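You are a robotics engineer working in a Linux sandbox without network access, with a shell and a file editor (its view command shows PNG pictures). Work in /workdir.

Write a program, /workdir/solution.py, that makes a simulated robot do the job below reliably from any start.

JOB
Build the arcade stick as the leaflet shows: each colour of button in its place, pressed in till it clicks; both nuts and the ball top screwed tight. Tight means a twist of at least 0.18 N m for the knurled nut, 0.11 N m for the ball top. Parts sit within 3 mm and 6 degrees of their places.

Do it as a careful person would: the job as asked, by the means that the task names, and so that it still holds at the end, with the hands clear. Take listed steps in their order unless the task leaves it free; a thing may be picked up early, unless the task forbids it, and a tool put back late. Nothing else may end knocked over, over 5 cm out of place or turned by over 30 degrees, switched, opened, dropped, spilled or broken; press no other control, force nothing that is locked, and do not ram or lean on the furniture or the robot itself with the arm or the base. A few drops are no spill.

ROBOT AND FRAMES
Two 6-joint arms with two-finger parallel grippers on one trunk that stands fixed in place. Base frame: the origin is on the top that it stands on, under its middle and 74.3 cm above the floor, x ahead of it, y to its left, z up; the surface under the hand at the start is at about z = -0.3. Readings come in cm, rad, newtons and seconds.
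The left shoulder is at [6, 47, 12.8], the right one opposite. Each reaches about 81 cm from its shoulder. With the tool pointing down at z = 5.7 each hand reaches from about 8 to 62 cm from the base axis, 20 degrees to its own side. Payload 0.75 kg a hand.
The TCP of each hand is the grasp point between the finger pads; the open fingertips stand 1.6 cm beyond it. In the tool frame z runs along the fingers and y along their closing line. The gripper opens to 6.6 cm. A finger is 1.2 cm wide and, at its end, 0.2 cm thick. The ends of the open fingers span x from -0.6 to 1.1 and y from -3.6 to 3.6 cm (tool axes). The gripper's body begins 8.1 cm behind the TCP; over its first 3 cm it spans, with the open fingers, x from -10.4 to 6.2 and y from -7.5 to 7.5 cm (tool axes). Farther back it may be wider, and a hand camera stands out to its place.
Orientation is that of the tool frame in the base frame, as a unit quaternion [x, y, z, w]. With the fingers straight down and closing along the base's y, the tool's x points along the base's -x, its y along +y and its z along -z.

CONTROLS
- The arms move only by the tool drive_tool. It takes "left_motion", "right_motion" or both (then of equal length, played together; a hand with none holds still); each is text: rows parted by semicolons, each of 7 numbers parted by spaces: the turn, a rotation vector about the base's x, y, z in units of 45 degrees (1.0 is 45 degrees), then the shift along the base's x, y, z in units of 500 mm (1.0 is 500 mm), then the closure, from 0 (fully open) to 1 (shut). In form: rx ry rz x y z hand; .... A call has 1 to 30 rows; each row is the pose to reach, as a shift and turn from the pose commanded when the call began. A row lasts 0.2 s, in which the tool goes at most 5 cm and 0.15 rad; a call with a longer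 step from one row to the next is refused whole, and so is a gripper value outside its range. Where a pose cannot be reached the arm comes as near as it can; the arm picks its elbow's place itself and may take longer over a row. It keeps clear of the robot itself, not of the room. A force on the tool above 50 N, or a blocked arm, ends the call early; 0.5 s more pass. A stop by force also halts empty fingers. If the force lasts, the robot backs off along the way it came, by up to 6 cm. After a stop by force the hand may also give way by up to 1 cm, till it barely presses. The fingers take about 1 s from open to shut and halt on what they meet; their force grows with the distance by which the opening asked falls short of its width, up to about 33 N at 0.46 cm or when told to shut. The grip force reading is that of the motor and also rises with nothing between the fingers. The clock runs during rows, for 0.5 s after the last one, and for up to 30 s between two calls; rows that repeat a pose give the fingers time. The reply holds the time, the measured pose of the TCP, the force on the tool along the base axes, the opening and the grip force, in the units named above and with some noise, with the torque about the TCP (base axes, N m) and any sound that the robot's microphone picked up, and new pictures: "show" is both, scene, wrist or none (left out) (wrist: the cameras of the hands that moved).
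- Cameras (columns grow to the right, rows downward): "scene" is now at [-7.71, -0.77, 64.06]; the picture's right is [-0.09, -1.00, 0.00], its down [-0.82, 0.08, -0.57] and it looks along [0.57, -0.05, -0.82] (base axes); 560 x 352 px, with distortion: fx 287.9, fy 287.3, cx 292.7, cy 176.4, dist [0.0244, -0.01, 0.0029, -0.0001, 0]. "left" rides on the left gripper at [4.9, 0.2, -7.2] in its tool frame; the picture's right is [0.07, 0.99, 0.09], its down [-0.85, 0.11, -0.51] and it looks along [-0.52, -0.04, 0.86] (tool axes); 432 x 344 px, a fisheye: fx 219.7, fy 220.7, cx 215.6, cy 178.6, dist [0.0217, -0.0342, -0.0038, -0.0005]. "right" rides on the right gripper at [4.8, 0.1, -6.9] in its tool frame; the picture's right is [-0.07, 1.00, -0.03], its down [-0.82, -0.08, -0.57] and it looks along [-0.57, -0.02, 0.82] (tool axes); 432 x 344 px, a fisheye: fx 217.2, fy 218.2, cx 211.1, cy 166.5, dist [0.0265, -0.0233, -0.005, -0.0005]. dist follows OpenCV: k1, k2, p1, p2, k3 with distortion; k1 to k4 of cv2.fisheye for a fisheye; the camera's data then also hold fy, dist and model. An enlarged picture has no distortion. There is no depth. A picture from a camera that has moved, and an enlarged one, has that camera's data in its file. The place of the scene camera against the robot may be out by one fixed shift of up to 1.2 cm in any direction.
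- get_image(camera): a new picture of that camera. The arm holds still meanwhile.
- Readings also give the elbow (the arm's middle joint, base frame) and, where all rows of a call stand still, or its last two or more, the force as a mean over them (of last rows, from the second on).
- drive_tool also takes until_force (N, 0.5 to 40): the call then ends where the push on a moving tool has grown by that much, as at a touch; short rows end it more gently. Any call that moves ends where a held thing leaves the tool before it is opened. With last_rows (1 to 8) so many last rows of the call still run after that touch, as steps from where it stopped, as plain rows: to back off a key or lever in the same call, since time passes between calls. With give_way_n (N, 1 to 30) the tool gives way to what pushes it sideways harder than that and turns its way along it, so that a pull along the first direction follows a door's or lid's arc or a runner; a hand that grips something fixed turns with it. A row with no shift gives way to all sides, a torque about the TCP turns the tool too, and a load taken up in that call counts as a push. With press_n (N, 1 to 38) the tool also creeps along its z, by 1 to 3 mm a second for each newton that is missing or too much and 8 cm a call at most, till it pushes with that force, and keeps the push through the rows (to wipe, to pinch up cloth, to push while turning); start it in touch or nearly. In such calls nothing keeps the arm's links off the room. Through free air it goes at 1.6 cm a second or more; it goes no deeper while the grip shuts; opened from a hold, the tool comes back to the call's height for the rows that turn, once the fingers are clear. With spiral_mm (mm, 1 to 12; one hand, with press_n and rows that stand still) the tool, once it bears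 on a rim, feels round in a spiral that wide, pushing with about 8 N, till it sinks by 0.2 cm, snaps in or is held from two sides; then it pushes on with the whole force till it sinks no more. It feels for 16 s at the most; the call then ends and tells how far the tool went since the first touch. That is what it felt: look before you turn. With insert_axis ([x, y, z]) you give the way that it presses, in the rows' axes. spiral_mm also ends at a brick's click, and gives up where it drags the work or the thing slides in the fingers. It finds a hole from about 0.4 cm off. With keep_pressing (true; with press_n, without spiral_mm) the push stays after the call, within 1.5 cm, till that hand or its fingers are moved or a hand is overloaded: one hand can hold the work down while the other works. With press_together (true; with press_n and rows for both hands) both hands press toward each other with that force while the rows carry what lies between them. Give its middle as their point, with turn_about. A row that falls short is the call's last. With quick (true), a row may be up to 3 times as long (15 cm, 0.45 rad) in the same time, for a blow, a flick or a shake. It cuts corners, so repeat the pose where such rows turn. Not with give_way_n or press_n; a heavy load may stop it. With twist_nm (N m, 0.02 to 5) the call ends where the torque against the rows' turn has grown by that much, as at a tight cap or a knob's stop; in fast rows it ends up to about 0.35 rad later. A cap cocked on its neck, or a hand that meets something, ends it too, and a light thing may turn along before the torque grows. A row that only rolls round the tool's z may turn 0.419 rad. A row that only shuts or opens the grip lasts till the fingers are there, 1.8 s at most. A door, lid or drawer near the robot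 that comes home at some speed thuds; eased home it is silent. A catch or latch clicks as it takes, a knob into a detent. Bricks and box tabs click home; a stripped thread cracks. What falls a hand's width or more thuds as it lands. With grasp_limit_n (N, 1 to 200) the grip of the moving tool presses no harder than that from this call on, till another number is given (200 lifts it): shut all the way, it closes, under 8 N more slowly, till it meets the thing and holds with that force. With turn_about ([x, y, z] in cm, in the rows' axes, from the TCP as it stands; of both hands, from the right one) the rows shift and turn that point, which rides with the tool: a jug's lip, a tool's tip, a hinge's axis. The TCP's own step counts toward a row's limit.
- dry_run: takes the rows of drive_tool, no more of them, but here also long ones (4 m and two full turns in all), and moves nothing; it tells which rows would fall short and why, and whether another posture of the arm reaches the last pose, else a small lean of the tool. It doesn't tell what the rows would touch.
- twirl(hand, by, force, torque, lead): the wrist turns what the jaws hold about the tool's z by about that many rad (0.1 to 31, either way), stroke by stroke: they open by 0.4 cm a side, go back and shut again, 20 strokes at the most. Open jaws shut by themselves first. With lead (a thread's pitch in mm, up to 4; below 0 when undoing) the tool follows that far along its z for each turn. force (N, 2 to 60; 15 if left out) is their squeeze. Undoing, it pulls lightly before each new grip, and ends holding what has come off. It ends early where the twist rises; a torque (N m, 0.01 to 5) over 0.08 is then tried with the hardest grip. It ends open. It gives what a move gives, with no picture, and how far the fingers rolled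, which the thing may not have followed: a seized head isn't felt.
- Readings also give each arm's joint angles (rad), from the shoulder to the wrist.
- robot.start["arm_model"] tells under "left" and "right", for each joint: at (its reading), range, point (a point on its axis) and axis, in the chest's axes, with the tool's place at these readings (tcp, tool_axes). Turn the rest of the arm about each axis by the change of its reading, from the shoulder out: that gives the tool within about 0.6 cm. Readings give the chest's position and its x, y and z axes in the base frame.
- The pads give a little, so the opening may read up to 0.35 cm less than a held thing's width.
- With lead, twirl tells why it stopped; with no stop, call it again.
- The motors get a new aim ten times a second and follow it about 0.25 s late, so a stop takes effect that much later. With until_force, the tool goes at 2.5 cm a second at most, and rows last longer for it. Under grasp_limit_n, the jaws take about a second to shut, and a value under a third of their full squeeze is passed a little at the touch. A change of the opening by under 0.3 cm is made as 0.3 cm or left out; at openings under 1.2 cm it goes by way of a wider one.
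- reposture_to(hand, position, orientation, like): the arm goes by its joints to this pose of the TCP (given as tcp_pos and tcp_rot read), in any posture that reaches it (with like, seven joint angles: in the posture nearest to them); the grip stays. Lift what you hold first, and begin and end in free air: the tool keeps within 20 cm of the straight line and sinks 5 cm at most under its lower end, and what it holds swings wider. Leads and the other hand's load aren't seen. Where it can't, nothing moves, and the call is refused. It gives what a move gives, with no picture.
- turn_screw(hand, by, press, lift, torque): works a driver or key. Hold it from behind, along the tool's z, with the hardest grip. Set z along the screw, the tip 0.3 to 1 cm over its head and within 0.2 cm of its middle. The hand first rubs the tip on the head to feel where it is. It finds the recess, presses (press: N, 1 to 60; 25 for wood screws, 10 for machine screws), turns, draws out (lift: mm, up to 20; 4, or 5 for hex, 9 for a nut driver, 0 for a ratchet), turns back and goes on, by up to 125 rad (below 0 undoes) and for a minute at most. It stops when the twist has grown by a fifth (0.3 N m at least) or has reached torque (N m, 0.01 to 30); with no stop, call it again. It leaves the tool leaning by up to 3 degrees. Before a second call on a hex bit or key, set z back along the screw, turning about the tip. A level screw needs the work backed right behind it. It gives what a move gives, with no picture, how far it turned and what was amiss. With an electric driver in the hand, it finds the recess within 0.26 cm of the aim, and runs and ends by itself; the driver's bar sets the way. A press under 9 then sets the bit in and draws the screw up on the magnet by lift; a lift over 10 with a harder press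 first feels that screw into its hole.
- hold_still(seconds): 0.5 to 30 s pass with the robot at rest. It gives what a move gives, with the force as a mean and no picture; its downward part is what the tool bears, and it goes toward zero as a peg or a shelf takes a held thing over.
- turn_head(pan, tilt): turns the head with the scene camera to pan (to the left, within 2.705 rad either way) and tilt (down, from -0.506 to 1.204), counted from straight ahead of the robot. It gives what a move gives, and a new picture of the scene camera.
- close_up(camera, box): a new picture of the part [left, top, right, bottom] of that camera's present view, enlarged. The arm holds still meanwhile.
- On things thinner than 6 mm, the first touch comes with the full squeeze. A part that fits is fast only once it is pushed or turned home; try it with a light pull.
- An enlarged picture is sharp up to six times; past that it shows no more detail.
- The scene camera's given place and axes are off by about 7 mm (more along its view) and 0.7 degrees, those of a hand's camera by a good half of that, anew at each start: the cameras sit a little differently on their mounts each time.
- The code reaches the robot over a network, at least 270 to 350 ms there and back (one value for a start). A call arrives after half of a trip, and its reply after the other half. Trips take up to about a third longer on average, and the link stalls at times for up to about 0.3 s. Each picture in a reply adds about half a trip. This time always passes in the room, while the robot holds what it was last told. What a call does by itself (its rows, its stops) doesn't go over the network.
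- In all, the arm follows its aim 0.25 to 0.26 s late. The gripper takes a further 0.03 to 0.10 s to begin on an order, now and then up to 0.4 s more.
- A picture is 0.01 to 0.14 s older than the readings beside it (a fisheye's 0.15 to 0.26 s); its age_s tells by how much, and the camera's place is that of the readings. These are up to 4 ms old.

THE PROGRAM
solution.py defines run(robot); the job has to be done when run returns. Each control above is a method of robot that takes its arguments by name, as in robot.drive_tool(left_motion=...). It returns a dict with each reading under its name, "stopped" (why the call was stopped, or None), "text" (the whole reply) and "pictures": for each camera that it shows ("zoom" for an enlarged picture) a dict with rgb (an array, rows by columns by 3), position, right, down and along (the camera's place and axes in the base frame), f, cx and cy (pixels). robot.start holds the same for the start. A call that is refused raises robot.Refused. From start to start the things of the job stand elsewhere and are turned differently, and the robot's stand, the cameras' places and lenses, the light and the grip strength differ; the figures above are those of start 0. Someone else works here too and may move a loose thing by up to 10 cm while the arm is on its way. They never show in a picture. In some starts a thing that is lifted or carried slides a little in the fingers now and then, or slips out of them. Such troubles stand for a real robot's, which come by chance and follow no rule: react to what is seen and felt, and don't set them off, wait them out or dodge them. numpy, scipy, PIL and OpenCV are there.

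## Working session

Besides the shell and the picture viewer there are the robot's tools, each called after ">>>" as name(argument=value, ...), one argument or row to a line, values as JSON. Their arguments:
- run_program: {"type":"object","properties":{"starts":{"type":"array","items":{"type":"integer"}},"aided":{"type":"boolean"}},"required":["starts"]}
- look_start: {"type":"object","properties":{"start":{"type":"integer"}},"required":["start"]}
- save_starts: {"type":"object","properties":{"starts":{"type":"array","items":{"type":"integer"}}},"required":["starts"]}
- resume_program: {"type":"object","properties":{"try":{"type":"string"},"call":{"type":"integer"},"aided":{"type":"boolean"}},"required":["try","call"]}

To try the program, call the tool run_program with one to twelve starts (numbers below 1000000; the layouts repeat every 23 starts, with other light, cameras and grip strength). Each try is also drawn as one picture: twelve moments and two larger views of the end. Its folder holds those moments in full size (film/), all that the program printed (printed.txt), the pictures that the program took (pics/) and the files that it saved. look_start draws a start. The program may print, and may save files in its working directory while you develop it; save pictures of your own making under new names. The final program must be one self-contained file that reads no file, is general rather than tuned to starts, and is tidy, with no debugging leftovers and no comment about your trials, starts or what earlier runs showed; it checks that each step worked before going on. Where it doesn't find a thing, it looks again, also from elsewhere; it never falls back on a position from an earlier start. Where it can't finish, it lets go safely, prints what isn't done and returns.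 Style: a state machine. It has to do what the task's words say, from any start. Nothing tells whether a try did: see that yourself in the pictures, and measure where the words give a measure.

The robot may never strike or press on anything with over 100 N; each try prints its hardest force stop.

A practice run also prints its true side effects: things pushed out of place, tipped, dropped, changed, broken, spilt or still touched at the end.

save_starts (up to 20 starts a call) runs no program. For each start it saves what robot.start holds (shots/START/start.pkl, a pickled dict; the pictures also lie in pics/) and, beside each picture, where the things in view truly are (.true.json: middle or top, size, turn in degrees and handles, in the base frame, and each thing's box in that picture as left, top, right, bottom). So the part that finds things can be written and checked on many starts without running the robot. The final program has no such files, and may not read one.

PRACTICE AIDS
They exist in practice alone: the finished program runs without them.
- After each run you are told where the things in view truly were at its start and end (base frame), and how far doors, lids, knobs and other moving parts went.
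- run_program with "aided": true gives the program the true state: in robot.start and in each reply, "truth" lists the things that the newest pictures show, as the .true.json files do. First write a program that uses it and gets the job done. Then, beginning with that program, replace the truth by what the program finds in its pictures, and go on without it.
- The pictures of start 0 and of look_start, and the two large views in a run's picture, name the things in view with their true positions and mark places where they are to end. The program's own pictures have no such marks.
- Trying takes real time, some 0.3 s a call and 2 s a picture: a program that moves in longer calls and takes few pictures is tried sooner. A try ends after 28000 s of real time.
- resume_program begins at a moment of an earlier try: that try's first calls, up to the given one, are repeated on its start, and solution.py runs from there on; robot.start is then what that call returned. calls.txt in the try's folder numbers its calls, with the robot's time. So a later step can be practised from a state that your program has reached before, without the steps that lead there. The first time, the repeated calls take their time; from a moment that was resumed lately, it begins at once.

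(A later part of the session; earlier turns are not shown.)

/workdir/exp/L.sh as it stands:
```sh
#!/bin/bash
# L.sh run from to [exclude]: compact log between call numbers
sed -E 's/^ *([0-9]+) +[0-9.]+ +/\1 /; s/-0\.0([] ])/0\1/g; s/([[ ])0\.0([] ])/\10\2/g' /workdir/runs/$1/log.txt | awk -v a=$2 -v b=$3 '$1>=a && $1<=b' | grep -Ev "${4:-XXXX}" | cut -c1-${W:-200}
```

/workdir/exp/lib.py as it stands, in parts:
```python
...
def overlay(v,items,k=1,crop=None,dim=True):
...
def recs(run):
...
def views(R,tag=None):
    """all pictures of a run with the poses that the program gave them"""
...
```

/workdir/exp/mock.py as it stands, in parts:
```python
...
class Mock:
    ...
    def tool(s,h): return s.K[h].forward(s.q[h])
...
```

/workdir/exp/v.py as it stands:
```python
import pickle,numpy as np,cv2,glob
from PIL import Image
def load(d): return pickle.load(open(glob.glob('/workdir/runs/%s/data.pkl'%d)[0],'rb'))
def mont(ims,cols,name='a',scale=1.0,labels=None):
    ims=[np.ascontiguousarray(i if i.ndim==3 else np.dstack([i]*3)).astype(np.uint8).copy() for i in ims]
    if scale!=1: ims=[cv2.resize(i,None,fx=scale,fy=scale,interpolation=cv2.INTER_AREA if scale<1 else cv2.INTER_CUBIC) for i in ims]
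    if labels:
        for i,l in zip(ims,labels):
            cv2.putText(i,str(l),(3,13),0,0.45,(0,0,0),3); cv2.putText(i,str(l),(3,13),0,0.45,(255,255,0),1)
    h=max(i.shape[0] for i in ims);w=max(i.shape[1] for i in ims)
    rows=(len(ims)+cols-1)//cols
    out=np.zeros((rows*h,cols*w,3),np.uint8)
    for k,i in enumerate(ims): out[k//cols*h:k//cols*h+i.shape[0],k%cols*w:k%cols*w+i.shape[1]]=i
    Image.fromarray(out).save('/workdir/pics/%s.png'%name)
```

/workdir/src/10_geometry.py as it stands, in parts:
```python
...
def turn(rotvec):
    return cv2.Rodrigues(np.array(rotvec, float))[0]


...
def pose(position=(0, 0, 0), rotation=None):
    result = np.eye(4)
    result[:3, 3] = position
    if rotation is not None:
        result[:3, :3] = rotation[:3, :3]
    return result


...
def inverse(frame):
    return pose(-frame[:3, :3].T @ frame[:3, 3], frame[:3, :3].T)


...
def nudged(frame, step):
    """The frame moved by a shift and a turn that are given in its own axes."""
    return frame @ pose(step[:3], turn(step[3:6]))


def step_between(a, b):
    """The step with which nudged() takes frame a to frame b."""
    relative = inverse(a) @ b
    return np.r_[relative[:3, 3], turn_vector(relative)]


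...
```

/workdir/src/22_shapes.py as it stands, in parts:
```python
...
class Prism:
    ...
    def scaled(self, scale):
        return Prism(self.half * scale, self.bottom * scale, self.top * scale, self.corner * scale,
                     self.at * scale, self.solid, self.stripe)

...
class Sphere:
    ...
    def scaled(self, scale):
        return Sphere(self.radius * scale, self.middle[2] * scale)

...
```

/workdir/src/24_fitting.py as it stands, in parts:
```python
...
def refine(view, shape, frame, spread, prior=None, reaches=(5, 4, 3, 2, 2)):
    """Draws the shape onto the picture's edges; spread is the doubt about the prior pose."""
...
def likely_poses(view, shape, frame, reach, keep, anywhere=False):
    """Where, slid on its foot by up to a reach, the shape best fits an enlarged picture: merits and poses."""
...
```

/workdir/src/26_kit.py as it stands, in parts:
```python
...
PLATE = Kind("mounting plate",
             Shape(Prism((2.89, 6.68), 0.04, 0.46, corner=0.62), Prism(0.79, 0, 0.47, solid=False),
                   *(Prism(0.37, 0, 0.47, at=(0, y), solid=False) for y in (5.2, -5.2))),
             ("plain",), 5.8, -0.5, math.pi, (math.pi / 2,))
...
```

```bash
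cd /workdir; cat src/70_job.py; cat src/64_screwing.py
```

```text
# --------------------------------------------------------------------------
# The state machine
# --------------------------------------------------------------------------

# Where a hand looks at the case from: back from it, aside, height and roll.
CALIBRATION_VIEWS = ((20, 0, 24, 0), (6, -9, 21, 1.5), (9, 0, 14, 0), (6, 9, 21, -1.5), (14, 0, 31, 0), (27, 0, 16, 0))
TILES = [np.array([x, y, 0.0]) for y in (-48, -24, 0, 24, 48) for x in (8, 32, 56)]
PANEL_LEVEL = 4.8
MOST_SETBACKS, MOST_PRESSES = 20, 5
# How far over its home a part may seem to stand when it has been let go.
MOST_PROUD = {SMALL_BUTTON: 1.2, LARGE_BUTTON: 1.2, NUT: 1.5, BALL: 1.5}
# A button that is cocked in its hole does not look like itself; its foot is about this high over the panel.
COCKED_HEIGHT = -0.6


class State(enum.Enum):
    FIND_CASE = "find_case"
    READ_LEAFLET = "read_leaflet"
    CALIBRATE = "calibrate"
    SURVEY = "survey"
    CHOOSE = "choose"
    SEARCH = "search"
    APPROACH = "approach"
    GRASP = "grasp"
    DRAG = "drag"
    SET_DOWN = "set_down"
    INSERT = "insert"
    SCREW = "screw"
    CHECK = "check"
    PRESS = "press"
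    RESEAT = "reseat"
    FIND_CASE_AGAIN = "find_case_again"
    RECOVER = "recover"
    FINISH = "finish"


class Job:
    """Each state has the method that its value names, which returns the next state."""

    def __init__(self, robot):
        self.link = Link(robot)
        self.arms = [Arm(self.link, side) for side in ("left", "right")]
        self.head = Head(self.link)
        self.bench = self.first_sight = self.leaflet = self.handling = self.failed = None
        self.steps = self.last_seen = None
        self.setbacks = self.searches = self.doubts = self.presses = self.clicks = 0
        self.undone = []

    def run(self):
        state = State.FIND_CASE
        while state is not None:
            try:
                state = getattr(self, state.value)()
            except Setback as setback:
                print(f"{state.name}: {setback}")
                self.setbacks += 1
                if state is not State.RECOVER:
                    self.failed = state, setback
                state = State.RECOVER
            if state and self.setbacks > MOST_SETBACKS:
                state = State.FINISH

    def nearest_arm(self, point):
        return min(self.arms, key=lambda arm: length(point - arm.foot))

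    def park_all(self, but=None):
        for arm in self.arms:
            if arm is not but:
                park(arm, self.bench.obstacles() if self.bench else [])

    def spot_case(self, level):
        """A picture of the head's camera, the case's fit in it, and the size that goes with this level of its panel."""
        self.park_all()
        guess, scale = guess_case(self.head.turn((0.0, 0.4, -0.4)[self.setbacks % 3], 1.03), level)
        view = self.head.look(carry(guess, CASE_BODY.scaled(1.15 * scale).pieces[0].hull()))
        fit = search_case(view, PANEL.scaled(scale), guess, 2.0)
        if fit.support < 0.4:
            raise Setback("the case is not to be seen")
        return view, fit, scale

    def find_case(self):
        view, fit, scale = self.spot_case(PANEL_LEVEL)
        seen = inverse(view.pose) @ fit.frame
        self.first_sight = view, pose(seen[:3, 3] / scale, seen)
        farther = (PANEL_LEVEL - view.eye[2]) / (fit.frame[2, 3] - view.eye[2])
        case = upright(view.eye + (fit.frame[:3, 3] - view.eye) * farther, yaw_of(fit.frame))
        self.bench = Bench(self.arms, case, scale * farther)
        return State.READ_LEAFLET

    def read_leaflet(self):
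        case = [(self.bench.body, self.bench.case)]
        for pan, tilt in ((0.0, 0.8), (0.55, 0.8), (-0.55, 0.8), (0.0, 0.5)):
            whole = self.head.turn(pan, tilt)
            cover_all(whole, case)
            for outline in blue_patches(whole, 60)[:4]:
                view = self.head.zoom(outline, 1.6)
                cover_all(view, case)
                paints, corners = read_drawing(view) or (None, None)
                if paints is None:
                    continue
                sheet, misfit = locate_sheet(view, corners, self.bench.table)
                if misfit < 5:
                    self.steps, self.leaflet = steps_for(paints), (view, corners)
                    self.bench.fixtures.append(sheet)
                    return State.CALIBRATE
        raise Setback("the leaflet is not to be seen")

    def calibrate(self):
        calibration = Calibration(self.arms, self.bench.case, self.bench.scale)
        obstacles = self.bench.obstacles() + [(TABLE_TOP, pose(8 * Z))]
        for arm in self.arms:
            self.park_all(but=arm)
            calibration.sight_fingers(arm)
            sightings = 0
            for place in CALIBRATION_VIEWS:
                target = carry(calibration.case, 3 * X)
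                tool = viewpoint(arm, target, *place, obstacles)
                if tool is not None:
                    posture = arm.chain.reach(tool)
                    arm.follow(arm.swing(arm.posture, posture) + [posture] * 2)
                    sightings += calibration.sight_case(arm, arm.look(target, 0.6))
                    if calibration.finger_merits[arm] < 0.85:
                        calibration.sight_fingers(arm)
            if sightings < 3 or calibration.finger_merits[arm] < 0.55:
                raise Setback(f"the {arm.side} hand does not see the case and its own fingers")
        if calibration.weed() > 2:
            raise Setback("the case has moved while the hands looked at it")
        view, seen = self.first_sight
        self.head.correct(view, calibration.case @ inverse(pose(seen[:3, 3] * calibration.scale, seen)))
        self.bench = Bench(self.arms, calibration.case, calibration.scale)
        view, corners = self.leaflet
        self.bench.fixtures.append(locate_sheet(self.head.place(view), corners, self.bench.table)[0])
        return State.SURVEY

    def look_over(self, tiles):
        """Looks at squares of the table with the head, and then closely at what is new in them."""
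        bench = self.bench
        self.park_all()
        for tile in tiles:
            view = self.head.look(tile + grid((-16, 19), (-17, 17), (bench.table,), 0)[:, :3])
            for part in bench.find(view, tile + grid((-8, 0, 8), (-8, 0, 8), (0,), 0)[:, :3], 4.5):
                if not bench.knows(part):
                    half = part.shape.radius + 3
                    view = self.head.look(part.middle + grid((-half, half), (-half, half), (-2, 4), 0)[:, :3])
                    bench.note(bench.find(view, [part.spot], 1.5))

    def look_closely(self, spots):
        """Looks with the hands at spots of the table, till the part that is missing turns up."""
        bench = self.bench
        for spot in spots:
            arm = self.nearest_arm(spot)
            tool = viewpoint(arm, spot, min(2, length(spot - arm.foot) - 24), 0, 18, 0, bench.obstacles())
            if tool is None or self.candidates():
                continue
            self.park_all(but=arm)
            arm.open_to(FULL_OPENING)
            travel(arm, tool, bench.obstacles())
            seen = bench.find(arm.look(spot, 0.55), spot + grid((-4, 4), (-4, 4), (0,), 0)[:, :3], 4.5)
            bench.note(seen, outdating=True)

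    def spots_by_promise(self):
        """All spots of the table: first those that the head cannot see, or near where the part was lost."""
        bench, eye = self.bench, self.head.whole.eye
        solid = bench.fixtures + [(bench.body, bench.case)]

        def remoteness(spot):
            hidden = clearance((np.linspace(spot, eye, 40), np.zeros(40)), solid) < 3.0
            return (25.0 if self.last_seen is None else length((spot - self.last_seen)[:2])) + 15.0 * (not hidden)

        spots = grid(np.arange(0.0, 61, 10), np.arange(-50.0, 51, 10), (bench.table,), 0)[:, :3]
        return sorted((spot for spot in spots if clearance((spot[None] + 2.5 * Z, np.zeros(1)), solid) > -2), key=remoteness)

    def survey(self):
        self.look_over(TILES)
        self.setbacks = 0
        return State.CHOOSE

    def candidates(self):
        return [part for part in self.bench.loose if self.steps[0].takes(part)]

    def surplus(self):
        """Parts of which more were seen than the kit has, so that some of them are something else."""
        return [part for part in self.bench.loose if sum(step.takes(part) for step in self.steps)
                < sum((other.kind, other.paint) == (part.kind, part.paint) for other in self.bench.loose)]

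    def choose(self):
        if not self.steps:
            return State.FINISH
        bench, step, parts = self.bench, self.steps[0], self.candidates()
        if not parts:
            return State.SEARCH
        parts = sorted(parts, key=lambda part: -part.merit)[:sum(other.takes(parts[0]) for other in self.steps)]
        plan = cheapest(plan_fitting(bench, self.arms, part, step) for part in parts)
        if plan is None or plan.cost > 4 * RELAY_COST:
            plan = cheapest([plan, *(plan_relay(bench, self.arms, part, step) for part in parts)])
        if step.kind is PLATE and parts[0].spot[2] < bench.table + 0.9 and (plan is None or plan.cost > RELAY_COST):
            plan = cheapest([plan, plan_drawing_out(bench, self.arms, parts[0], step)])
        if plan is None:
            self.lose(parts[0], parts[0].spot)
            raise Setback(f"no hand can bring the {step} to its place")
        self.handling = Handling(bench, plan)
        return State.APPROACH

    def lose(self, part, near):
        """Gives up what was known about a part's place."""
        self.bench.forget(part)
        self.last_seen, self.searches = near * [1, 1, 0], 0

    def search(self):
        """Looks for the part that is missing, each time in another way."""
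        self.searches += 1
        if self.searches == 1:
            self.look_over([] if self.last_seen is None else [self.last_seen])
        elif self.searches == 2:
            self.look_closely([part.spot for part in self.surplus()] + self.spots_by_promise()[:8])
        elif self.searches == 3:
            self.look_over(TILES)
        elif self.searches == 4:
            self.look_closely(self.spots_by_promise()[8:])
        else:
            print(f"The {self.steps[0]} is not to be found.")
            return State.FINISH
        return State.CHOOSE

    def approach(self):
        handling = self.handling
        self.park_all(but=handling.arm)
        self.last_seen, self.searches = handling.part.spot * [1, 1, 0], 0
        if not handling.approach():
            raise Setback(f"the {self.steps[0]} is not where it was")
        return State.GRASP if handling.width else State.DRAG

    def grasp(self):
        self.handling.take(self.bench.table)
        return State.INSERT if self.handling.step else State.SET_DOWN

    def drag(self):
        self.handling.drag()
        return State.CHOOSE

    def set_down(self):
        self.handling.set_down()
        return State.CHOOSE

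    def insert(self):
        self.handling.insert()
        self.bench.fitted.append(self.steps[0])
        self.handling.leave_seat()
        return State.SCREW if self.steps[0].kind in TWISTS else State.CHECK

    def check(self):
        """Makes sure that the part stands in its seat."""
        handling, step = self.handling, self.steps[0]
        if step.kind in BUTTONS and self.link.clicks > self.clicks:
            return self.step_done()
        frame = handling.sight_seated()
        proud = math.inf if frame is None else step_between(self.bench.seat(step), frame)[2]
        stubborn = self.presses > 1 or step.turned >= MOST_TURN
        if proud > (0.6 if stubborn else MOST_PROUD.get(step.kind, 0.4)):
            return self.doubt(frame)
        if step.kind in BUTTONS:
            return State.PRESS
        return State.SCREW if step.kind in TWISTS else self.step_done()

    def doubt(self, frame):
        """Looks from other sides at a part that does not seem to be in its seat, before that is believed."""
        handling, step = self.handling, self.steps[0]
        self.doubts += 1
        if self.doubts % 3:
            handling.look_from(1.2 * (-1) ** self.doubts)
            return State.CHECK
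        if frame is None and step.kind in BUTTONS and self.doubts == 3:
            frame = handling.seat(COCKED_HEIGHT)
        if frame is not None:
            handling.part.frame = handling.plan.source = frame
            return State.RESEAT
        self.bench.fitted.remove(step)
        self.lose(handling.part, self.bench.seat(step)[:3, 3])
        raise Setback(f"the {step} is not in its seat")

    def press(self):
        self.presses += 1
        self.handling.press()
        if self.link.clicks > self.clicks:
            return self.step_done()
        if self.presses < MOST_PRESSES:
            raise Setback(f"the {self.steps[0]} did not click")
        self.undone.append(f"{self.steps[0]} (in its place, but it did not click)")
        return self.step_done()

    def screw(self):
        step = self.steps[0]
        arm = self.handling.arm = self.nearest_arm(self.bench.seat(step)[:3, 3])
        self.park_all(but=arm)
        twist = Screwing(self.bench, arm, step).run()
        if twist < TWISTS[step.kind] + TWIST_MARGIN / 2:
            self.undone.append(f"{step} (screwed down, but the fingers slip on it before it is surely tight)")
        return self.step_done()

    def reseat(self):
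        """Takes up again a part that has stuck on its way in."""
        self.setbacks += 1
        self.steps[0].turned = 0.0
        self.bench.fitted.remove(self.steps[0])
        self.bench.loose.append(self.handling.part)
        self.handling.hover()
        self.handling.take(self.bench.case[2, 3] + lowest_floor(self.steps[0]) * self.bench.scale)
        return State.INSERT

    def step_done(self):
        self.steps.pop(0)
        self.setbacks = self.searches = self.doubts = self.presses = 0
        self.clicks, self.last_seen = self.link.clicks, None
        return State.CHOOSE

    def recover(self):
        """Gets the hand clear after a setback, and decides where to take the work up again."""
        handling, (state, setback) = self.handling, self.failed
        if state in (State.FIND_CASE, State.READ_LEAFLET, State.CALIBRATE):
            return State.FIND_CASE
        if state in (State.SURVEY, State.CHOOSE, State.SEARCH, State.FIND_CASE_AGAIN):
            return state
        arm = handling.arm
        if handling.holding:
            handling.withdraw()
        else:
            if handling.grip is not None and handling.over_seat:
                self.bench.fitted.append(self.steps[0])
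            elif handling.grip is not None:
                self.lose(handling.part, arm.tool[:3, 3])
            if state in (State.APPROACH, State.GRASP, State.DRAG):
                arm.bad_stances.append(handling.plan.source @ handling.plan.hold)
            handling.let_go(arm.tool[2, 3] + 3.0)
        return State.FIND_CASE_AGAIN if isinstance(setback, CaseLost) else self.resume()

    def resume(self):
        handling = self.handling
        if handling.holding:
            if handling.step and handling.tries < len(PROBES) and not isinstance(self.failed[1], Unhandy):
                return State.INSERT
            handling.arm.bad_stances.append(handling.plan.target @ handling.plan.hold)
            return State.SET_DOWN
        if self.steps[0] in self.bench.fitted:
            handling.look_from(0.0)
            return State.CHECK
        return State.CHOOSE if handling.part in self.bench.loose else State.SEARCH

    def find_case_again(self):
        """Finds the case with the head after the hand has lost sight of it."""
        bench = self.bench
        view, fit, _ = self.spot_case(bench.case[2, 3])
        bench.case = upright(view.on_level(view.project(fit.frame[:3, 3]), bench.case[2, 3]), yaw_of(fit.frame))
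        return self.resume()

    def finish(self):
        try:
            if self.handling and self.handling.holding:
                self.handling.withdraw()
                self.handling.set_down()
            elif self.handling:
                self.handling.let_go(self.handling.arm.tool[2, 3])
            self.park_all()
        except Setback as setback:
            print(f"The hands stay where they are: {setback}")
        if self.steps is None:
            print("Not done: the whole build.")
        elif self.undone or self.steps:
            print("Not done:", ", ".join(map(str, self.undone + self.steps)))
        else:
            print("The arcade stick is built.")


def run(robot):
    Job(robot).run()
# --------------------------------------------------------------------------
# Screwing a part down
# --------------------------------------------------------------------------

TWIST_MARGIN = 0.11  # the wrist's friction and noise show in the reading
SEAT_STIFFNESS = 0.8  # N m for each radian that a part is turned on after it has met its seat
LEAST_TURN, MOST_TURN = 22.0, 70.0  # it takes a turn between these to run a part down its thread
# A longer turn under load, or fingers that close by more than this, mean that the pads slip.
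MOST_STRAIN, MOST_CLOSING = 0.5, 0.2


class Screwing:
    """Turns a part that stands on its thread down and tight."""

    def __init__(self, bench, arm, step):
        self.bench, self.arm, self.step = bench, arm, step
        self.width = step.kind.width * bench.scale
        self.stroke, self.start, self.lift = plan_turning(bench, arm, step)
        self.wanted = TWISTS[step.kind] + TWIST_MARGIN
        self.hardest = 0.0

    def run(self):
        """Makes strokes till the part resists, and at once resists a new grip too. Returns the hardest twist."""
        arm = self.arm
        arm.open_to(self.width + 1.6)
        travel(arm, shifted(self.start, Z * self.lift), self.bench.obstacles())
        self.take_aim()
        resists = self.step.turned > LEAST_TURN
        while self.step.turned < MOST_TURN:
            self.take_hold()
            before, testing = self.step.turned, resists
            resists = self.make_stroke(testing)
            arm.grip(self.width + 1.6)
            if resists:
                rise(arm, self.start[2, 3] + self.lift)
                if testing and self.step.turned - before < 2.5 * MOST_STRAIN:
                    break
            arm.roll(-arm.rolled - self.stroke / 2, 0.4)
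            if resists:
                self.take_aim()
        if not LEAST_TURN < self.step.turned < MOST_TURN:
            raise Setback(f"the {self.step} does not come down on its seat")
        return self.hardest

    def take_aim(self):
        """Looks where the seat is now, since a hard turn can shift the case."""
        known = self.bench.seat(self.step)
        self.bench.sight_case(self.arm.look(known[:3, 3], 0.72))
        self.start = shifted(self.start, (self.bench.seat(self.step) - known)[:3, 3])

    def take_hold(self):
        """Grips the part high enough that the fingertips do not rub on what lies under it."""
        arm = self.arm
        for higher in (0.0, 0.0, 0.1, 0.2):
            goal = shifted(self.start, Z * higher)
            if length((arm.tool - goal)[:3, 3] * [1, 1, 0.7]) > 0.13:
                settle(arm, goal, 0.13, 0.18, tries=4)
            arm.grip(0)
            if abs(arm.opening + 0.15 - self.width) < 0.4 and arm.tool[2, 3] > self.start[2, 3] - 0.22:
                return
            arm.grip(self.width + 1.6)
        raise Setback(f"the fingers get no hold on the {self.step}")

    def make_stroke(self, testing):
        """Turns in steps that cannot overshoot the wanted twist by much, and tells whether the part resists."""
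        done = strain = twist = 0.0
        gripped = self.arm.opening
        while done < self.stroke or twist >= self.wanted:
            longest = 0.05 if testing and done < 0.2 else min(self.stroke - done, 0.41)
            angle = max(min((self.wanted + 0.08 - twist) / SEAT_STIFFNESS, longest), 0.04)
            self.arm.roll(angle, 0.21, keep_aim=done > 0)
            done += angle
            self.step.turned += angle
            before, twist = twist, self.arm.twist
            self.hardest = max(self.hardest, twist)
            strain = strain + angle if min(before, twist) > self.wanted - 0.08 else 0.0
            slips = strain > MOST_STRAIN or self.arm.opening < gripped - MOST_CLOSING
            if slips or (twist if testing else min(before, twist)) >= self.wanted:
                return True
        return False
```

```bash
cd /workdir; cat exp/trace.py exp/Q.py; W=170 exp/L.sh 038_start133 445 500 | head -70
```

```text
# ---- development tracing of the state machine
import traceback
MM=np.array([10,10,10,57,57,57])
def fmt(v): return '['+' '.join('%.1f'%x for x in v)+']'
def wrapm(cls,name,fn):
    old=getattr(cls,name); setattr(cls,name,lambda self,*a,**k: fn(old,self,*a,**k))
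JOB=[None]; TRUTH={}
Arm.force=property(lambda self: self._read("ft_force"))
def _state(name):
    def f(old,self):
        JOB[0]=self; LINK[0]=self.link; TAG[0]=name
        try: r=old(self)
        except Setback as e: log('SETBACK',name,e); raise
        b=self.bench
        if name in('survey','search'):
            log(name,len(b.loose),'; '.join('%s-%s %d (%d,%d)'%(p.kind.name[:4],p.paint[:3],100*p.merit,*p.spot[:2]) for p in b.loose))
        if name=='calibrate':
            log('calibrated scale %.3f table %.2f'%(b.scale,b.table),[s.paint[:3] for s in self.steps[:10]]); rec('cal',fix=np.eye(4),case=b.case,scale=b.scale)
            if 'PICK' in globals(): self.steps=[self.steps[i] for i in PICK]
        if name=='choose' and r is State.APPROACH:
            p=self.handling.plan; log('STEP',self.steps[0],p.arm.side,'cost %.1f lean %.2f'%(p.cost,math.asin(-p.hold[2,0])),'' if p.step else 'RELAY' if p.width else 'DRAG '+fmt((p.target-p.source)[:2,3]),'r %.0f %.0f'%tuple(length((f[:3,3]-p.arm.chain.shoulder)[:2]) for f in(p.source,p.target)))
        if name=='choose': snapshot(self)
        return r
    return f
def snapshot(j):
    b=j.bench
    rec('snap',case=b.case,scale=b.scale,table=b.table,sheet=(b.fixtures[-1][0].pieces[0].half[0]/22,b.fixtures[-1][1]),loose=[(p.kind.name,p.paint,p.frame,p.merit) for p in b.loose],
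        steps=[(s.kind.name,s.paint,s.place) for s in j.steps],fitted=[(s.kind.name,s.paint,s.place) for s in b.fitted],head=(j.head.shift,j.head.twist),
        arms=[(a.offsets,a.mount_error,a.slack,a.closure) for a in j.arms])
for _s in State: wrapm(Job,_s.value,_state(_s.value))
def _sp(old,self,view,part,frame):
    r=old(self,view,part,frame); log('  hover',r and '%.2f %s'%(r.merit,fmt(step_between(frame,r.frame)*MM))); rec('fit',what='hover',name=part.kind.name,frame=r.frame if r else frame); return r
wrapm(Bench,'sight_part',_sp)
def _sh(old,self,view,**k):
    g=self.grip; r=old(self,view,**k); log('  held %.2f'%r.support,fmt(step_between(g,self.grip)*MM),'open %.2f/%.2f'%(self.arm.opening,self.width)); rec('fit',what='held',name=self.kind.name,frame=r.frame); return r
wrapm(Handling,'sight_held',_sh)
def _sc(old,self,view,*a,**k):
    c=self.case; r=old(self,view,*a,**k); log('  case %.2f %d'%(r.support,r.count),fmt(step_between(c,self.case)*MM)); rec('fit',what='case',name='case',frame=r.frame); return r
wrapm(Bench,'sight_case',_sc)
def true_offset(h):
    T=h.arm.link.readings.get('truth') or []; c=[t for t in T if 'case' in t['name']]
    if not c or not h.step: return ''
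    seat=h.seat(0)[:3,3]; me=[t for t in T if t['name'][-4:]==h.kind.name[-4:] or t['name'][:5]==h.kind.name[:5]]
    me=[t for t in me if length((t['centre']-seat)[:2])<2.5]
    return ' '.join('TRUE %s z %s tilt %s'%(fmt((np.array(t['centre'])-c[0]['centre']-(seat-h.bench.case[:3,3]))[:2]*10),t.get('foot_top_z'),t.get('tilt')) for t in me)
def off():
    h=JOB[0].handling
    if h is None or h.grip is None or h.step is None: return ''
    m,z=h.offset(); return 'miss %s z %.2f'%(fmt(m*[10,10,57]),z)
def _si(old,self): r=old(self); log('  sight',off(),true_offset(self)); return r
wrapm(Handling,'sight',_si)
def _sk(old,self,point,miss,dip,sway=0.0,touching=True): r=old(self,point,miss,dip,sway,touching); log('    %s %.0f'%('sink' if touching else 'trim',dip*1e3)+(' sway %.1f'%(sway*10) if sway else ''),off(),'F %.0f'%self.force[2]); return r
wrapm(Arm,'sink',_sk)
def _pu(old,self,point,force):
    t=self.tool; c=self.link.clicks; r=old(self,point,force); log('    push',force,fmt(self.force),fmt((self.tool-t)[:3,3]*10),'CLICK'*(self.link.clicks-c)); return r
wrapm(Arm,'push',_pu)
def _ro(old,self,by,step,**k):
    q=self.joints; h=JOB[0].handling; st=''
    try: old(self,by,step,**k)
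    except Setback: st='STOP'; raise
    finally: log('    roll %.2f got %.3f'%(by,(self.joints-q)[5]*self.chain.roll_sense),st,'M %.2f'%self.twist,'lead %.0f'%(1e3*self.slack[5]*self.chain.roll_sense),'at',fmt(((carry(self.tool,1.6*Z)-h.seat(0)[:3,3]))*10),'w %.2f g %.0f'%(self.opening,self._read('grip_force')))
wrapm(Arm,'roll',_ro)
def _ck(old,self): r=old(self); log('  CHECK',r if r is None else '%.2f'%step_between(self.bench.seat(self.step),r)[2],'panel z %.2f'%self.bench.case[2,3],true_offset(self)); return r
wrapm(Handling,'sight_seated',_ck)
def _co(old,self): log('misfit %.1f'%np.abs(self._misfits(self.values)).max()); return old(self)
wrapm(Calibration,'weed',_co)
def _am(old,self,l): old(self,l); log('  amends',fmt(self.amends*10))
wrapm(Handling,'sound',_am)
def _ls(old,self): log('  release',off()); return old(self)
wrapm(Handling,'leave_seat',_ls)
_settle=settle
def settle(arm,goal,*a,**k):
    n=NCALL[0]; r=_settle(arm,goal,*a,**k); log('    settle',NCALL[0]-n,fmt((arm.tool-goal)[:3,3]*10)); return r
def run(robot):
    rec('start0',start=dict(robot.start))
    try: Job(robot).run()
    except Exception: log('CRASH',traceback.format_exc()[-600:]); print('CRASH')
    log('real time %.0f'%(time.time()-_T0))
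def _ss(old,self,view): c=self.case; old(self,view); log('  shaft',fmt((self.case-c)[:2,3]*10))
wrapm(Bench,'sight_shaft',_ss)
"""Q.py run:n,n -> crops about the held/hover fit"""
from lib import *
ims=[]
for arg in sys.argv[1:]:
    run,ns=arg.split(':'); R=recs(run); sc=[r['scale'] for r in R if r['kind'] in('cal','snap')][0]; ns=[int(n) for n in ns.split(',')]
    for v in views([r for r in R if r['n'] in ns or r['kind']=='cal']):
        it=[([k for k in KINDS if k.name==r['name']][0].shape.scaled(sc),r['frame']) for r in R if r['kind']=='fit' and r['n']==v.n and r['name']!='case']
        im=overlay(v,it,k=3,dim=False,crop=int(os.environ.get('S',330))); cv2.putText(im,'%s:%d'%(run[4:],v.n),(4,14),0,.45,(255,255,0),1); ims.append(im)
mont(ims,int(os.environ.get('C',3)),'a')
445 hover 0.99 [1.5 7.3 -1.1 0.1 0 0.0]
446 settle 1 [-0.8 0 0.4]
447 settle 1 [0.3 -0.1 0.2]
450 held 0.94 [0 0.5 0.5 -0.1 0 0.1] open 5.34/5.42
452 held 0.52 [-3.3 1.1 2.6 -0.1 -0.4 0.5] open 5.34/5.42
452 case 1.00 81 [-0.7 -0.1 -0.1 0.1 -0.1 -0.1]
452 sight miss [-0.2 -2.4 -0.4] z 6.49 TRUE [-1.5 -0.9] z [9.8, 10.7] tilt 2
453 settle 1 [0.2 -0.1 0.6]
456 settle 3 [0.4 -0.9 4.3]
457 held 0.39 [0 0.0 0 0.1 0 -0.3] open 5.34/5.42
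457 case 1.00 87 [0 -0.1 -0.1 0.1 -0.1 0]
457 sight miss [-0.7 1.0 0.3] z 2.68 TRUE [-1.5 -4.9] z [6.5, 7.0] tilt 0
458 trim 6 miss [-0.6 1.0 0.3] z 2.67 F 11
459 trim 6 miss [-0.8 1.1 0.3] z 2.67 F 14
460 trim 6 miss [-0.8 1.1 0.3] z 2.67 F 13
461 trim 6 miss [-0.8 1.1 0.3] z 2.66 F 13
462 sink 6 miss [-0.8 1.1 0.2] z 2.66 F 13
463 sink 8 miss [-1.0 1.3 0.2] z 2.69 F 14
464 sink 10 sway 1.0 miss [-1.2 1.8 0] z 2.68 F 15
465 sink 11 sway 1.5 miss [-1.5 2.0 -0.2] z 2.66 F 16
466 sink 12 sway 2.0 miss [-1.8 2.0 -0.3] z 2.65 F 18
467 sink 12 sway 2.0 miss [-1.8 2.1 -0.1] z 2.62 F 16
467 SETBACK insert the mounting plate catches on its way in
471 held 0.57 [0.4 0.4 1.4 0.4 3.2 -0.8] open 5.34/5.42
471 case 1.00 82 [0.1 0.1 0.1 0.1 0.1 0]
471 sight miss [-0.5 0.1 0.7] z 6.35 TRUE [-1.5 -3.9] z [9.5, 10.5] tilt 2
472 settle 1 [-0.1 0.2 0.3]
475 settle 3 [-0.1 -0.7 5.6]
476 held 0.31 [0 -0.3 0 -0.1 0 0.2] open 5.34/5.42
476 case 1.00 86 [-0.1 0.1 -0.2 0 -0.1 0]
476 sight miss [0.4 1.0 0.1] z 2.83 TRUE [-2.5 -4.9] z [6.4, 7.1] tilt 3
477 trim 6 miss [0.3 1.0 0] z 2.83 F 9
478 trim 6 miss [0.3 1.0 0] z 2.83 F 6
479 trim 6 miss [0.2 0.9 0] z 2.84 F 9
480 trim 6 miss [0 0.5 0] z 2.83 F 12
481 sink 6 miss [0 0.5 0] z 2.82 F 16
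482 sink 8 miss [-0.1 0.5 0] z 2.83 F 17
483 sink 10 sway 1.0 miss [-0.8 1.0 0.1] z 2.81 F 16
484 sink 11 sway 1.5 miss [-1.4 1.1 0] z 2.78 F 19
485 sink 12 sway 2.0 miss [-2.4 1.1 0.1] z 2.77 F 17
486 sink 12 sway 2.0 miss [-2.4 0.5 0.1] z 2.75 F 16
486 SETBACK insert the mounting plate catches on its way in
490 held 0.35 [0.1 0.1 0.1 -0.1 0 0.2] open 5.34/5.42
490 case 0.99 102 [-0.1 0.3 0.1 0 0.1 0]
490 sight miss [0.2 -0.1 -0.1] z 6.14 TRUE [-1.5 -3.7] z [9.4, 10.4] tilt 3
491 settle 1 [-1.0 0 0.3]
494 settle 3 [0.8 -0.1 5.2]
495 held 0.35 [-0.1 -0.2 0 -0.1 0 0.1] open 5.34/5.42
495 case 1.00 83 [0 -0.5 0.1 -0.1 -0.1 0]
495 sight miss [-1.0 0.1 -0.1] z 2.75 TRUE [-0.6 -3.7] z [6.4, 7.1] tilt 3
496 trim 6 miss [-1.1 0.1 -0.1] z 2.75 F 13
497 trim 6 miss [-1.1 0.1 -0.1] z 2.75 F 14
498 trim 6 miss [-1.1 0.1 -0.1] z 2.75 F 12
499 trim 6 miss [-1.1 0 0] z 2.74 F 11
500 sink 6 miss [-1.1 0.1 0] z 2.74 F 15
```

```bash
cd /workdir; cat src/26_kit.py src/22_shapes.py; cat > exp/g80.py <<'EOF'
from lib import *
R=recs('038_start133'); sc=[r['scale'] for r in R if r['kind'] in('cal','snap')][0]
ns=[450,452,457,471,476,490,495]
sh=PLATE.shape.scaled(sc); ims=[]; g0=None
import time
for v in views([r for r in R if r['n'] in ns or r['kind']=='cal']):
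    fr=[r['frame'] for r in R if r['kind']=='fit' and r['n']==v.n and r['name']==PLATE.name][0]
    if g0 is None: g0=inverse(v.tool)@fr
    held=v.tool@g0; out=[]
    for dz in (-.4,-.2,0,.2,.4):
      for tilt in (-.08,0,.08):
        f0=nudged(held,np.array([0,0,dz,0,0,0]))@pose(rotation=turn(X*tilt))
        for m,s in likely_poses(v,sh,f0,1.2,3):
            f=refine(v,sh,s,(0.8,0.8,0.4,0.05,0.05,.02),held,reaches=(5,4,3,3,2,2,2)); out.append((f.support,f))
    out.sort(key=lambda x:-x[0])
    print(v.n,'run',step_between(held,fr)*[10,10,10,57,57,57])
    for s,f in out[:3]: print('   %.2f'%s,step_between(held,f.frame)*[10,10,10,57,57,57])
    ims.append(overlay(v,[(sh,out[0][1].frame)],k=2,dim=False,crop=420))
print(g0)
mont(ims[:6],3,'a')
EOF
cd exp; python3 g80.py
```

```text
# --------------------------------------------------------------------------
# The kit at its nominal size; the case's frame lies in the middle of its panel
# --------------------------------------------------------------------------

UPPER_ROW = [(-1.8, 0.8), (2.8, 2.0), (7.4, 2.0), (12.0, 1.2)]
SMALL_HOLES = [(7.4, 6.9), (12.0, 6.9)]
LARGE_HOLES = UPPER_ROW + [(x, y - 4.7) for x, y in UPPER_ROW]
WELL = (-10.0, -0.8)
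STUDS = [(-10.0, 4.4), (-10.0, -6.0)]
CASE_HEIGHT = 5.2
STUD_HEIGHT = 1.8

PANEL = Shape(Prism((16.0, 9.5), 0, 0, corner=0.6, solid=False),
              Prism(2.59, 0, 0, corner=0.02, at=WELL, solid=False),
              Prism((5.0, 1.1), 0, 0, corner=0.02, at=(-0.5, 7.1), solid=False),
              *(Prism(1.57, 0, 0, at=at, solid=False, stripe=True) for at in SMALL_HOLES),
              *(Prism(1.87, 0, 0, at=at, solid=False, stripe=True) for at in LARGE_HOLES))
CASE_BODY = Shape(Prism((16.0, 9.5), -CASE_HEIGHT, 0, corner=0.6))
CASE_OPENINGS = Shape(Prism(2.59, -1, 0, corner=0.02, at=WELL),
                      *(Prism(1.5, -1, 0, at=at) for at in SMALL_HOLES),
                      *(Prism(1.8, -1, 0, at=at) for at in LARGE_HOLES))


@dataclass(frozen=True, eq=False)
class Kind:
    """A sort of part. Its frame lies in the middle of its foot."""

    name: str
    shape: Shape
    paints: tuple
    width: float  # between the fingers that hold it
    tips: float  # height of their tips over its foot
    period: float = 0.0  # the turn after which it looks the same; 0 if it is round
    skews: tuple = (0.0,)  # turns against the part at which the fingers can take it

    def facing_like(self, frame, model):
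        """Of the poses in which a part looks as in this one, the one that is turned most like the model."""
        yaw = yaw_of(inverse(frame) @ model)
        return nudged(frame, (0, 0, 0, 0, 0, yaw - wrap(yaw, self.period) if self.period else yaw))


def button_shape(body):
    return Shape(Prism(body, 0.25, 2.0), Prism(body + 0.28, 2.0, 2.36), Prism(body - 0.11, 2.36, 2.87))


SMALL_BUTTON = Kind("small button", button_shape(1.12), ("orange", "blue"), 2.8, 1.3)
LARGE_BUTTON = Kind("large button", button_shape(1.42), ("red", "yellow", "green", "plain"), 3.4, 1.3)
STICK = Kind("joystick unit",
             Shape(Prism(2.54, 0, 2.48, corner=0.32), Prism(0.45, 2.48, 7.3), Prism(0.29, 7.3, 8.28)),
             ("plain",), 5.05, 1.3, math.pi / 2)
GATE = Kind("square gate", Shape(Prism(2.5, 0.03, 0.77, corner=0.32), Prism(0.75, 0, 0.78, corner=0.02, solid=False)),
            ("yellow",), 5.0, 0.3, math.pi / 2)
PLATE = Kind("mounting plate",
             Shape(Prism((2.89, 6.68), 0.04, 0.46, corner=0.62), Prism(0.79, 0, 0.47, solid=False),
                   *(Prism(0.37, 0, 0.47, at=(0, y), solid=False) for y in (5.2, -5.2))),
             ("plain",), 5.8, -0.5, math.pi, (math.pi / 2,))
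NUT = Kind("knurled nut", Shape(Prism(1.22, 0.45, 1.3), Prism(1.13, 1.4, 1.4), Prism(0.33, 0, 1.41, solid=False)),
           ("plain",), 2.45, 0.3)
WASHER = Kind("dust washer", Shape(Prism(1.89, 0, 0.3), Prism(0.5, 0, 0.3, solid=False)), ("red",), 3.75, -0.5)
SLEEVE = Kind("shaft sleeve", Shape(Prism(0.74, 0, 3.0), Prism(0.49, 0, 3.0, solid=False)), ("black",), 1.48, 1.0)
BALL = Kind("ball top", Shape(Sphere(1.72, 1.55)), ("red",), 3.44, 0.6)
BUTTONS = (SMALL_BUTTON, LARGE_BUTTON)
KINDS = (*BUTTONS, STICK, GATE, PLATE, NUT, WASHER, SLEEVE, BALL)

# The twists that count as tight, in N m.
TWISTS = {NUT: 0.18, BALL: 0.11}

# Heights over the table at which a part's foot may lie: two parts come on a wooden rest.
LEVELS = {PLATE: (1.6, 0.0), WASHER: (1.4, 0.0)}
# The rest and the washer's peg on it, from the point of the table under the plate's middle.
REST, PEG = Shape(Prism(6.9, 0, 0.4, corner=0.2, at=(3.6, 0.0))), np.array([8.3, -4.0, 0.0])

WELL_DEPTH = 3.4
SHAFT_TOP, SHAFT_SHOULDER = 8.3 - WELL_DEPTH, 7.3 - WELL_DEPTH


@dataclass(eq=False)
class Step:
    """A part's place in the case. Heights are those of its foot over the panel."""

    kind: Kind
    paint: str
    place: tuple
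    entry: float  # from here on the way leads straight down
    ledges: tuple  # here it can catch on the way
    home: float
    tries: int = 0
    turned: float = 0.0  # how far the part has been screwed on

    def takes(self, part):
        return (part.kind, part.paint) == (self.kind, self.paint)

    def __str__(self):
        paint = self.paint.replace("plain", "white") + " " if self.kind in BUTTONS else ""
        return f"{paint}{self.kind.name}"


def steps_for(paints):
    """The leaflet's steps in their order, given the paints of its ten buttons."""
    kinds = [SMALL_BUTTON] * len(SMALL_HOLES) + [LARGE_BUTTON] * len(LARGE_HOLES)
    return [*(Step(*button, 0.0, (0.0,), -2.0) for button in zip(kinds, paints, SMALL_HOLES + LARGE_HOLES)),
            Step(STICK, "plain", WELL, 0.0, (0.0,), -WELL_DEPTH),
            Step(GATE, "yellow", WELL, SHAFT_TOP, (0.0,), -0.85),
            Step(PLATE, "plain", WELL, SHAFT_TOP, (STUD_HEIGHT,), 0.0),
            *(Step(NUT, "plain", stud, STUD_HEIGHT, (STUD_HEIGHT,), 0.5) for stud in STUDS),
            Step(WASHER, "red", WELL, SHAFT_TOP, (SHAFT_TOP, SHAFT_SHOULDER), 0.5),
            Step(SLEEVE, "black", WELL, SHAFT_TOP, (SHAFT_TOP, SHAFT_SHOULDER), 0.8),
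            Step(BALL, "red", WELL, SHAFT_TOP, (SHAFT_TOP,), SHAFT_SHOULDER)]
# --------------------------------------------------------------------------
# Shapes: the edges that a thing shows to a camera
# --------------------------------------------------------------------------

EDGE_SPACING = 0.2


class Prism:
    """An upright prism on a rounded rectangle; a bore or a print only has its upper rim."""

    def __init__(self, half, bottom, top, corner=None, at=(0.0, 0.0), solid=True, stripe=False):
        self.half = np.broadcast_to(np.array(half, float), 2)
        self.corner = self.half[0] if corner is None else corner
        self.bottom, self.top, self.at = bottom, top, np.array(at, float)
        self.solid, self.stripe = solid, stripe
        self.rim, self.along = self._outline()

    def _outline(self):
        core = self.half - self.corner
        arcs = []
        for quarter, signs in enumerate([(1, 1), (-1, 1), (-1, -1), (1, -1)]):
            angles = (quarter + np.linspace(0, 0.999, 16)) * math.pi / 2
            arcs.append(core * signs + self.corner * np.c_[np.cos(angles), np.sin(angles)])
        loop = np.vstack(arcs + [arcs[0][:1]])
        run = np.r_[0, np.cumsum(np.linalg.norm(np.diff(loop, axis=0), axis=1))]
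        count = int(np.clip(run[-1] / EDGE_SPACING, 16, 200))
        stops = (np.arange(count) + 0.5) * run[-1] / count

        def at(distances):
            return np.c_[np.interp(distances, run, loop[:, 0]), np.interp(distances, run, loop[:, 1])]

        return at(stops) + self.at, unit(at(stops + 0.02) - at(stops - 0.02))

    def scaled(self, scale):
        return Prism(self.half * scale, self.bottom * scale, self.top * scale, self.corner * scale,
                     self.at * scale, self.solid, self.stripe)

    def moved(self, shift):
        return Prism(self.half, self.bottom + shift[2], self.top + shift[2], self.corner,
                     self.at + shift[:2], self.solid, self.stripe)

    def ring(self, height):
        return np.c_[self.rim, np.full(len(self.rim), height)]

    def hull(self):
        return np.vstack([self.ring(self.bottom), self.ring(self.top)])

    def _flat_distance(self, points):
        over = np.abs(points[..., :2] - self.at) - (self.half - self.corner)
        return np.linalg.norm(np.maximum(over, 0), axis=-1) + np.minimum(over.max(-1), 0) - self.corner

    def distance(self, points):
        aside = self._flat_distance(points)
        above = np.maximum(points[..., 2] - self.top, self.bottom - points[..., 2])
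        outside = np.hypot(np.maximum(aside, 0), np.maximum(above, 0))
        return outside + np.minimum(np.maximum(aside, above), 0)

    def edges(self, eye):
        """Points on the rims and on the upright outlines, with their directions."""
        along = np.c_[self.along, np.zeros(len(self.rim))]
        if not self.solid:
            return self.ring(self.top), along
        points, directions = [self.hull()], [along, along]
        facing = np.cross(along, eye - self.ring(0))[:, 2]
        heights = np.arange(self.bottom + EDGE_SPACING, self.top - EDGE_SPACING / 2, EDGE_SPACING)
        for i in np.flatnonzero(facing * np.roll(facing, 1) < 0):
            share = facing[i] / (facing[i] - facing[i - 1])
            foot = self.rim[i] + share * (self.rim[i - 1] - self.rim[i])
            points.append(np.c_[np.tile(foot, (len(heights), 1)), heights])
            directions.append(np.tile(Z, (len(heights), 1)))
        return np.vstack(points), np.vstack(directions)

    def hides(self, points, eye):
        levels = np.array([[self.bottom], [self.top]]) - points[:, 2]
        enter, leave = np.clip(np.sort(levels / (eye[2] - points[:, 2] + 1e-9), axis=0), 0, 1)
        leave = np.minimum(leave, enter + 2 * length(self.half) / length(eye))
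        shares = enter[:, None] + (leave - enter)[:, None] * np.linspace(0.03, 1, 9)
        inside = self._flat_distance(points[:, None] + shares[..., None] * (eye - points)[:, None])
        return (leave - enter > 1e-5) & (inside.min(1) < -0.005)


class Sphere:
    """A ball whose middle lies at a height on the upright axis."""

    solid, stripe = True, False

    def __init__(self, radius, height):
        self.radius, self.middle = radius, Z * height
        self.half, self.top = np.array([radius, radius]), height + radius

    def scaled(self, scale):
        return Sphere(self.radius * scale, self.middle[2] * scale)

    def hull(self):
        heights, angles = np.linspace(-1, 1, 120), np.arange(120) * 2.39996
        spread = np.sqrt(1 - heights**2)
        return self.middle + self.radius * np.c_[spread * np.cos(angles), spread * np.sin(angles), heights]

    def distance(self, points):
        return np.linalg.norm(points - self.middle, axis=-1) - self.radius

    def edges(self, eye):
        sine = min(self.radius / length(eye - self.middle), 0.99)
        facing = turn_between(Z, eye - self.middle)
        angles = np.linspace(0, 2 * math.pi, 64, endpoint=False)
        circle = np.c_[np.cos(angles), np.sin(angles), np.zeros(64)]
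        points = self.radius * (circle * math.sqrt(1 - sine**2) + Z * sine)
        return self.middle + points @ facing.T, np.cross(Z, circle) @ facing.T

    def hides(self, points, eye):
        return np.zeros(len(points), bool)


class Shape:
    """A thing made of prisms and spheres."""

    def __init__(self, *pieces):
        self.pieces = pieces
        self.solids = [piece for piece in pieces if piece.solid]
        self.height = max(piece.top for piece in pieces)
        self.radius = max(np.linalg.norm(piece.hull()[:, :2], axis=1).max() for piece in pieces)
        self.core = max(piece.half.min() for piece in pieces)

    def scaled(self, scale):
        return Shape(*(piece.scaled(scale) for piece in self.pieces))

    def distance(self, points):
        return np.min([piece.distance(points) for piece in self.solids], axis=0)

    def edges(self, eye):
        """Visible edge points, their directions, and which of them are printed stripes."""
        found = [piece.edges(eye) for piece in self.pieces]
        points, along = (np.vstack(arrays) for arrays in zip(*found))
        stripe = np.repeat([piece.stripe for piece in self.pieces], [len(f[0]) for f in found])
        hidden = np.zeros(len(points), bool)
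        for piece in self.solids:
            hidden |= piece.hides(points, eye)
        return points[~hidden], along[~hidden], stripe[~hidden]


class Fingers:
    """The two fingers in the tool frame, at a given opening."""

    # Points of one finger: x, the distance outward from its gripping face, z.
    LINES = np.array([[[0.65, 0.0, 1.60], [-0.20, 0.0, 1.60]],
                      [[-0.52, 0.14, 1.51], [-0.93, 0.14, -1.39]],
                      [[0.85, 0.14, 1.51], [1.43, 1.44, -1.39]]])
    BODY = np.array([[0.85, 0.0, 1.6], [-0.4, 0.0, 1.6], [0.85, 0.12, 1.6], [-0.4, 0.12, 1.6],
                     [3.1, 0.0, -4.3], [-1.1, 0.0, -4.3], [3.1, 2.1, -4.3], [-1.1, 2.1, -4.3],
                     [3.1, 0.0, -6.5], [-1.1, 0.0, -6.5], [3.1, 2.1, -6.5], [-1.1, 2.1, -6.5]])

    def __init__(self, opening):
        self.opening = opening

    def both(self, points):
        return [(points + Y * self.opening / 2) * [1, side, 1] for side in (1, -1)]

    def edges(self, eye):
        counts = (10, 24, 24)
        points = np.vstack([np.linspace(a, b, n) for (a, b), n in zip(self.LINES, counts)])
        along = np.repeat(unit(self.LINES[:, 1] - self.LINES[:, 0]), counts, axis=0)
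        points = np.vstack(self.both(points))
        return points, np.vstack([along, along * [1, -1, 1]]), np.zeros(len(points), bool)
450 run [ 0.  0.  0.  0. -0.  0.]
   0.94 [ 0.04 -0.1   0.22 -0.19 -0.09  0.12]
   0.94 [ 0.05 -0.12  0.23 -0.18 -0.02  0.12]
   0.94 [ 0.04 -0.1   0.22 -0.19 -0.08  0.12]
452 run [-3.31  1.06  2.58 -0.11 -0.42  0.49]
   0.93 [-0.24 -0.14 -5.81 -1.86 -0.06  0.09]
   0.93 [-0.24 -0.14 -5.81 -1.86 -0.06  0.09]
   0.93 [-0.24 -0.14 -5.81 -1.86 -0.06  0.09]
457 run [-3.27  1.11  2.55 -0.04 -0.43  0.2 ]
   0.93 [-0.25 -0.13 -5.47 -0.15  0.09 -0.02]
   0.93 [-0.25 -0.13 -5.47 -0.15  0.09 -0.02]
   0.93 [-0.25 -0.13 -5.47 -0.15  0.09 -0.02]
471 run [-2.91  1.56  3.95  0.4   2.77 -0.61]
   0.93 [ 0.16 -0.06 -5.25  2.29  0.26  0.01]
   0.93 [ 0.16 -0.06 -5.25  2.29  0.26  0.01]
   0.93 [ 0.16 -0.06 -5.25  2.29  0.26  0.01]
476 run [-2.94  1.27  3.98  0.3   2.77 -0.46]
   0.95 [-0.07 -0.23 -5.35  0.14  0.66  0.01]
   0.95 [-0.07 -0.22 -5.34  0.13  0.67  0.01]
   0.95 [-0.07 -0.22 -5.34  0.13  0.67  0.01]
490 run [-2.82  1.39  4.03  0.24  2.74 -0.27]
   0.93 [-0.15  0.13 -4.38 -0.33 -0.07 -0.07]
   0.93 [-0.15  0.13 -4.38 -0.33 -0.07 -0.07]
   0.93 [-0.15  0.13 -4.38 -0.33 -0.07 -0.07]
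495 run [-2.95  1.16  4.03  0.17  2.76 -0.17]
   0.95 [-0.14 -0.29 -4.52 -0.25  0.59 -0.12]
   0.95 [-0.14 -0.29 -4.52 -0.25  0.59 -0.12]
   0.95 [-0.14 -0.29 -4.52 -0.25  0.59 -0.12]
[[-0.   -1.   -0.   -0.01]
 [-1.    0.    0.01  0.  ]
 [-0.01  0.   -1.    1.1 ]
 [ 0.    0.    0.    1.  ]]
```

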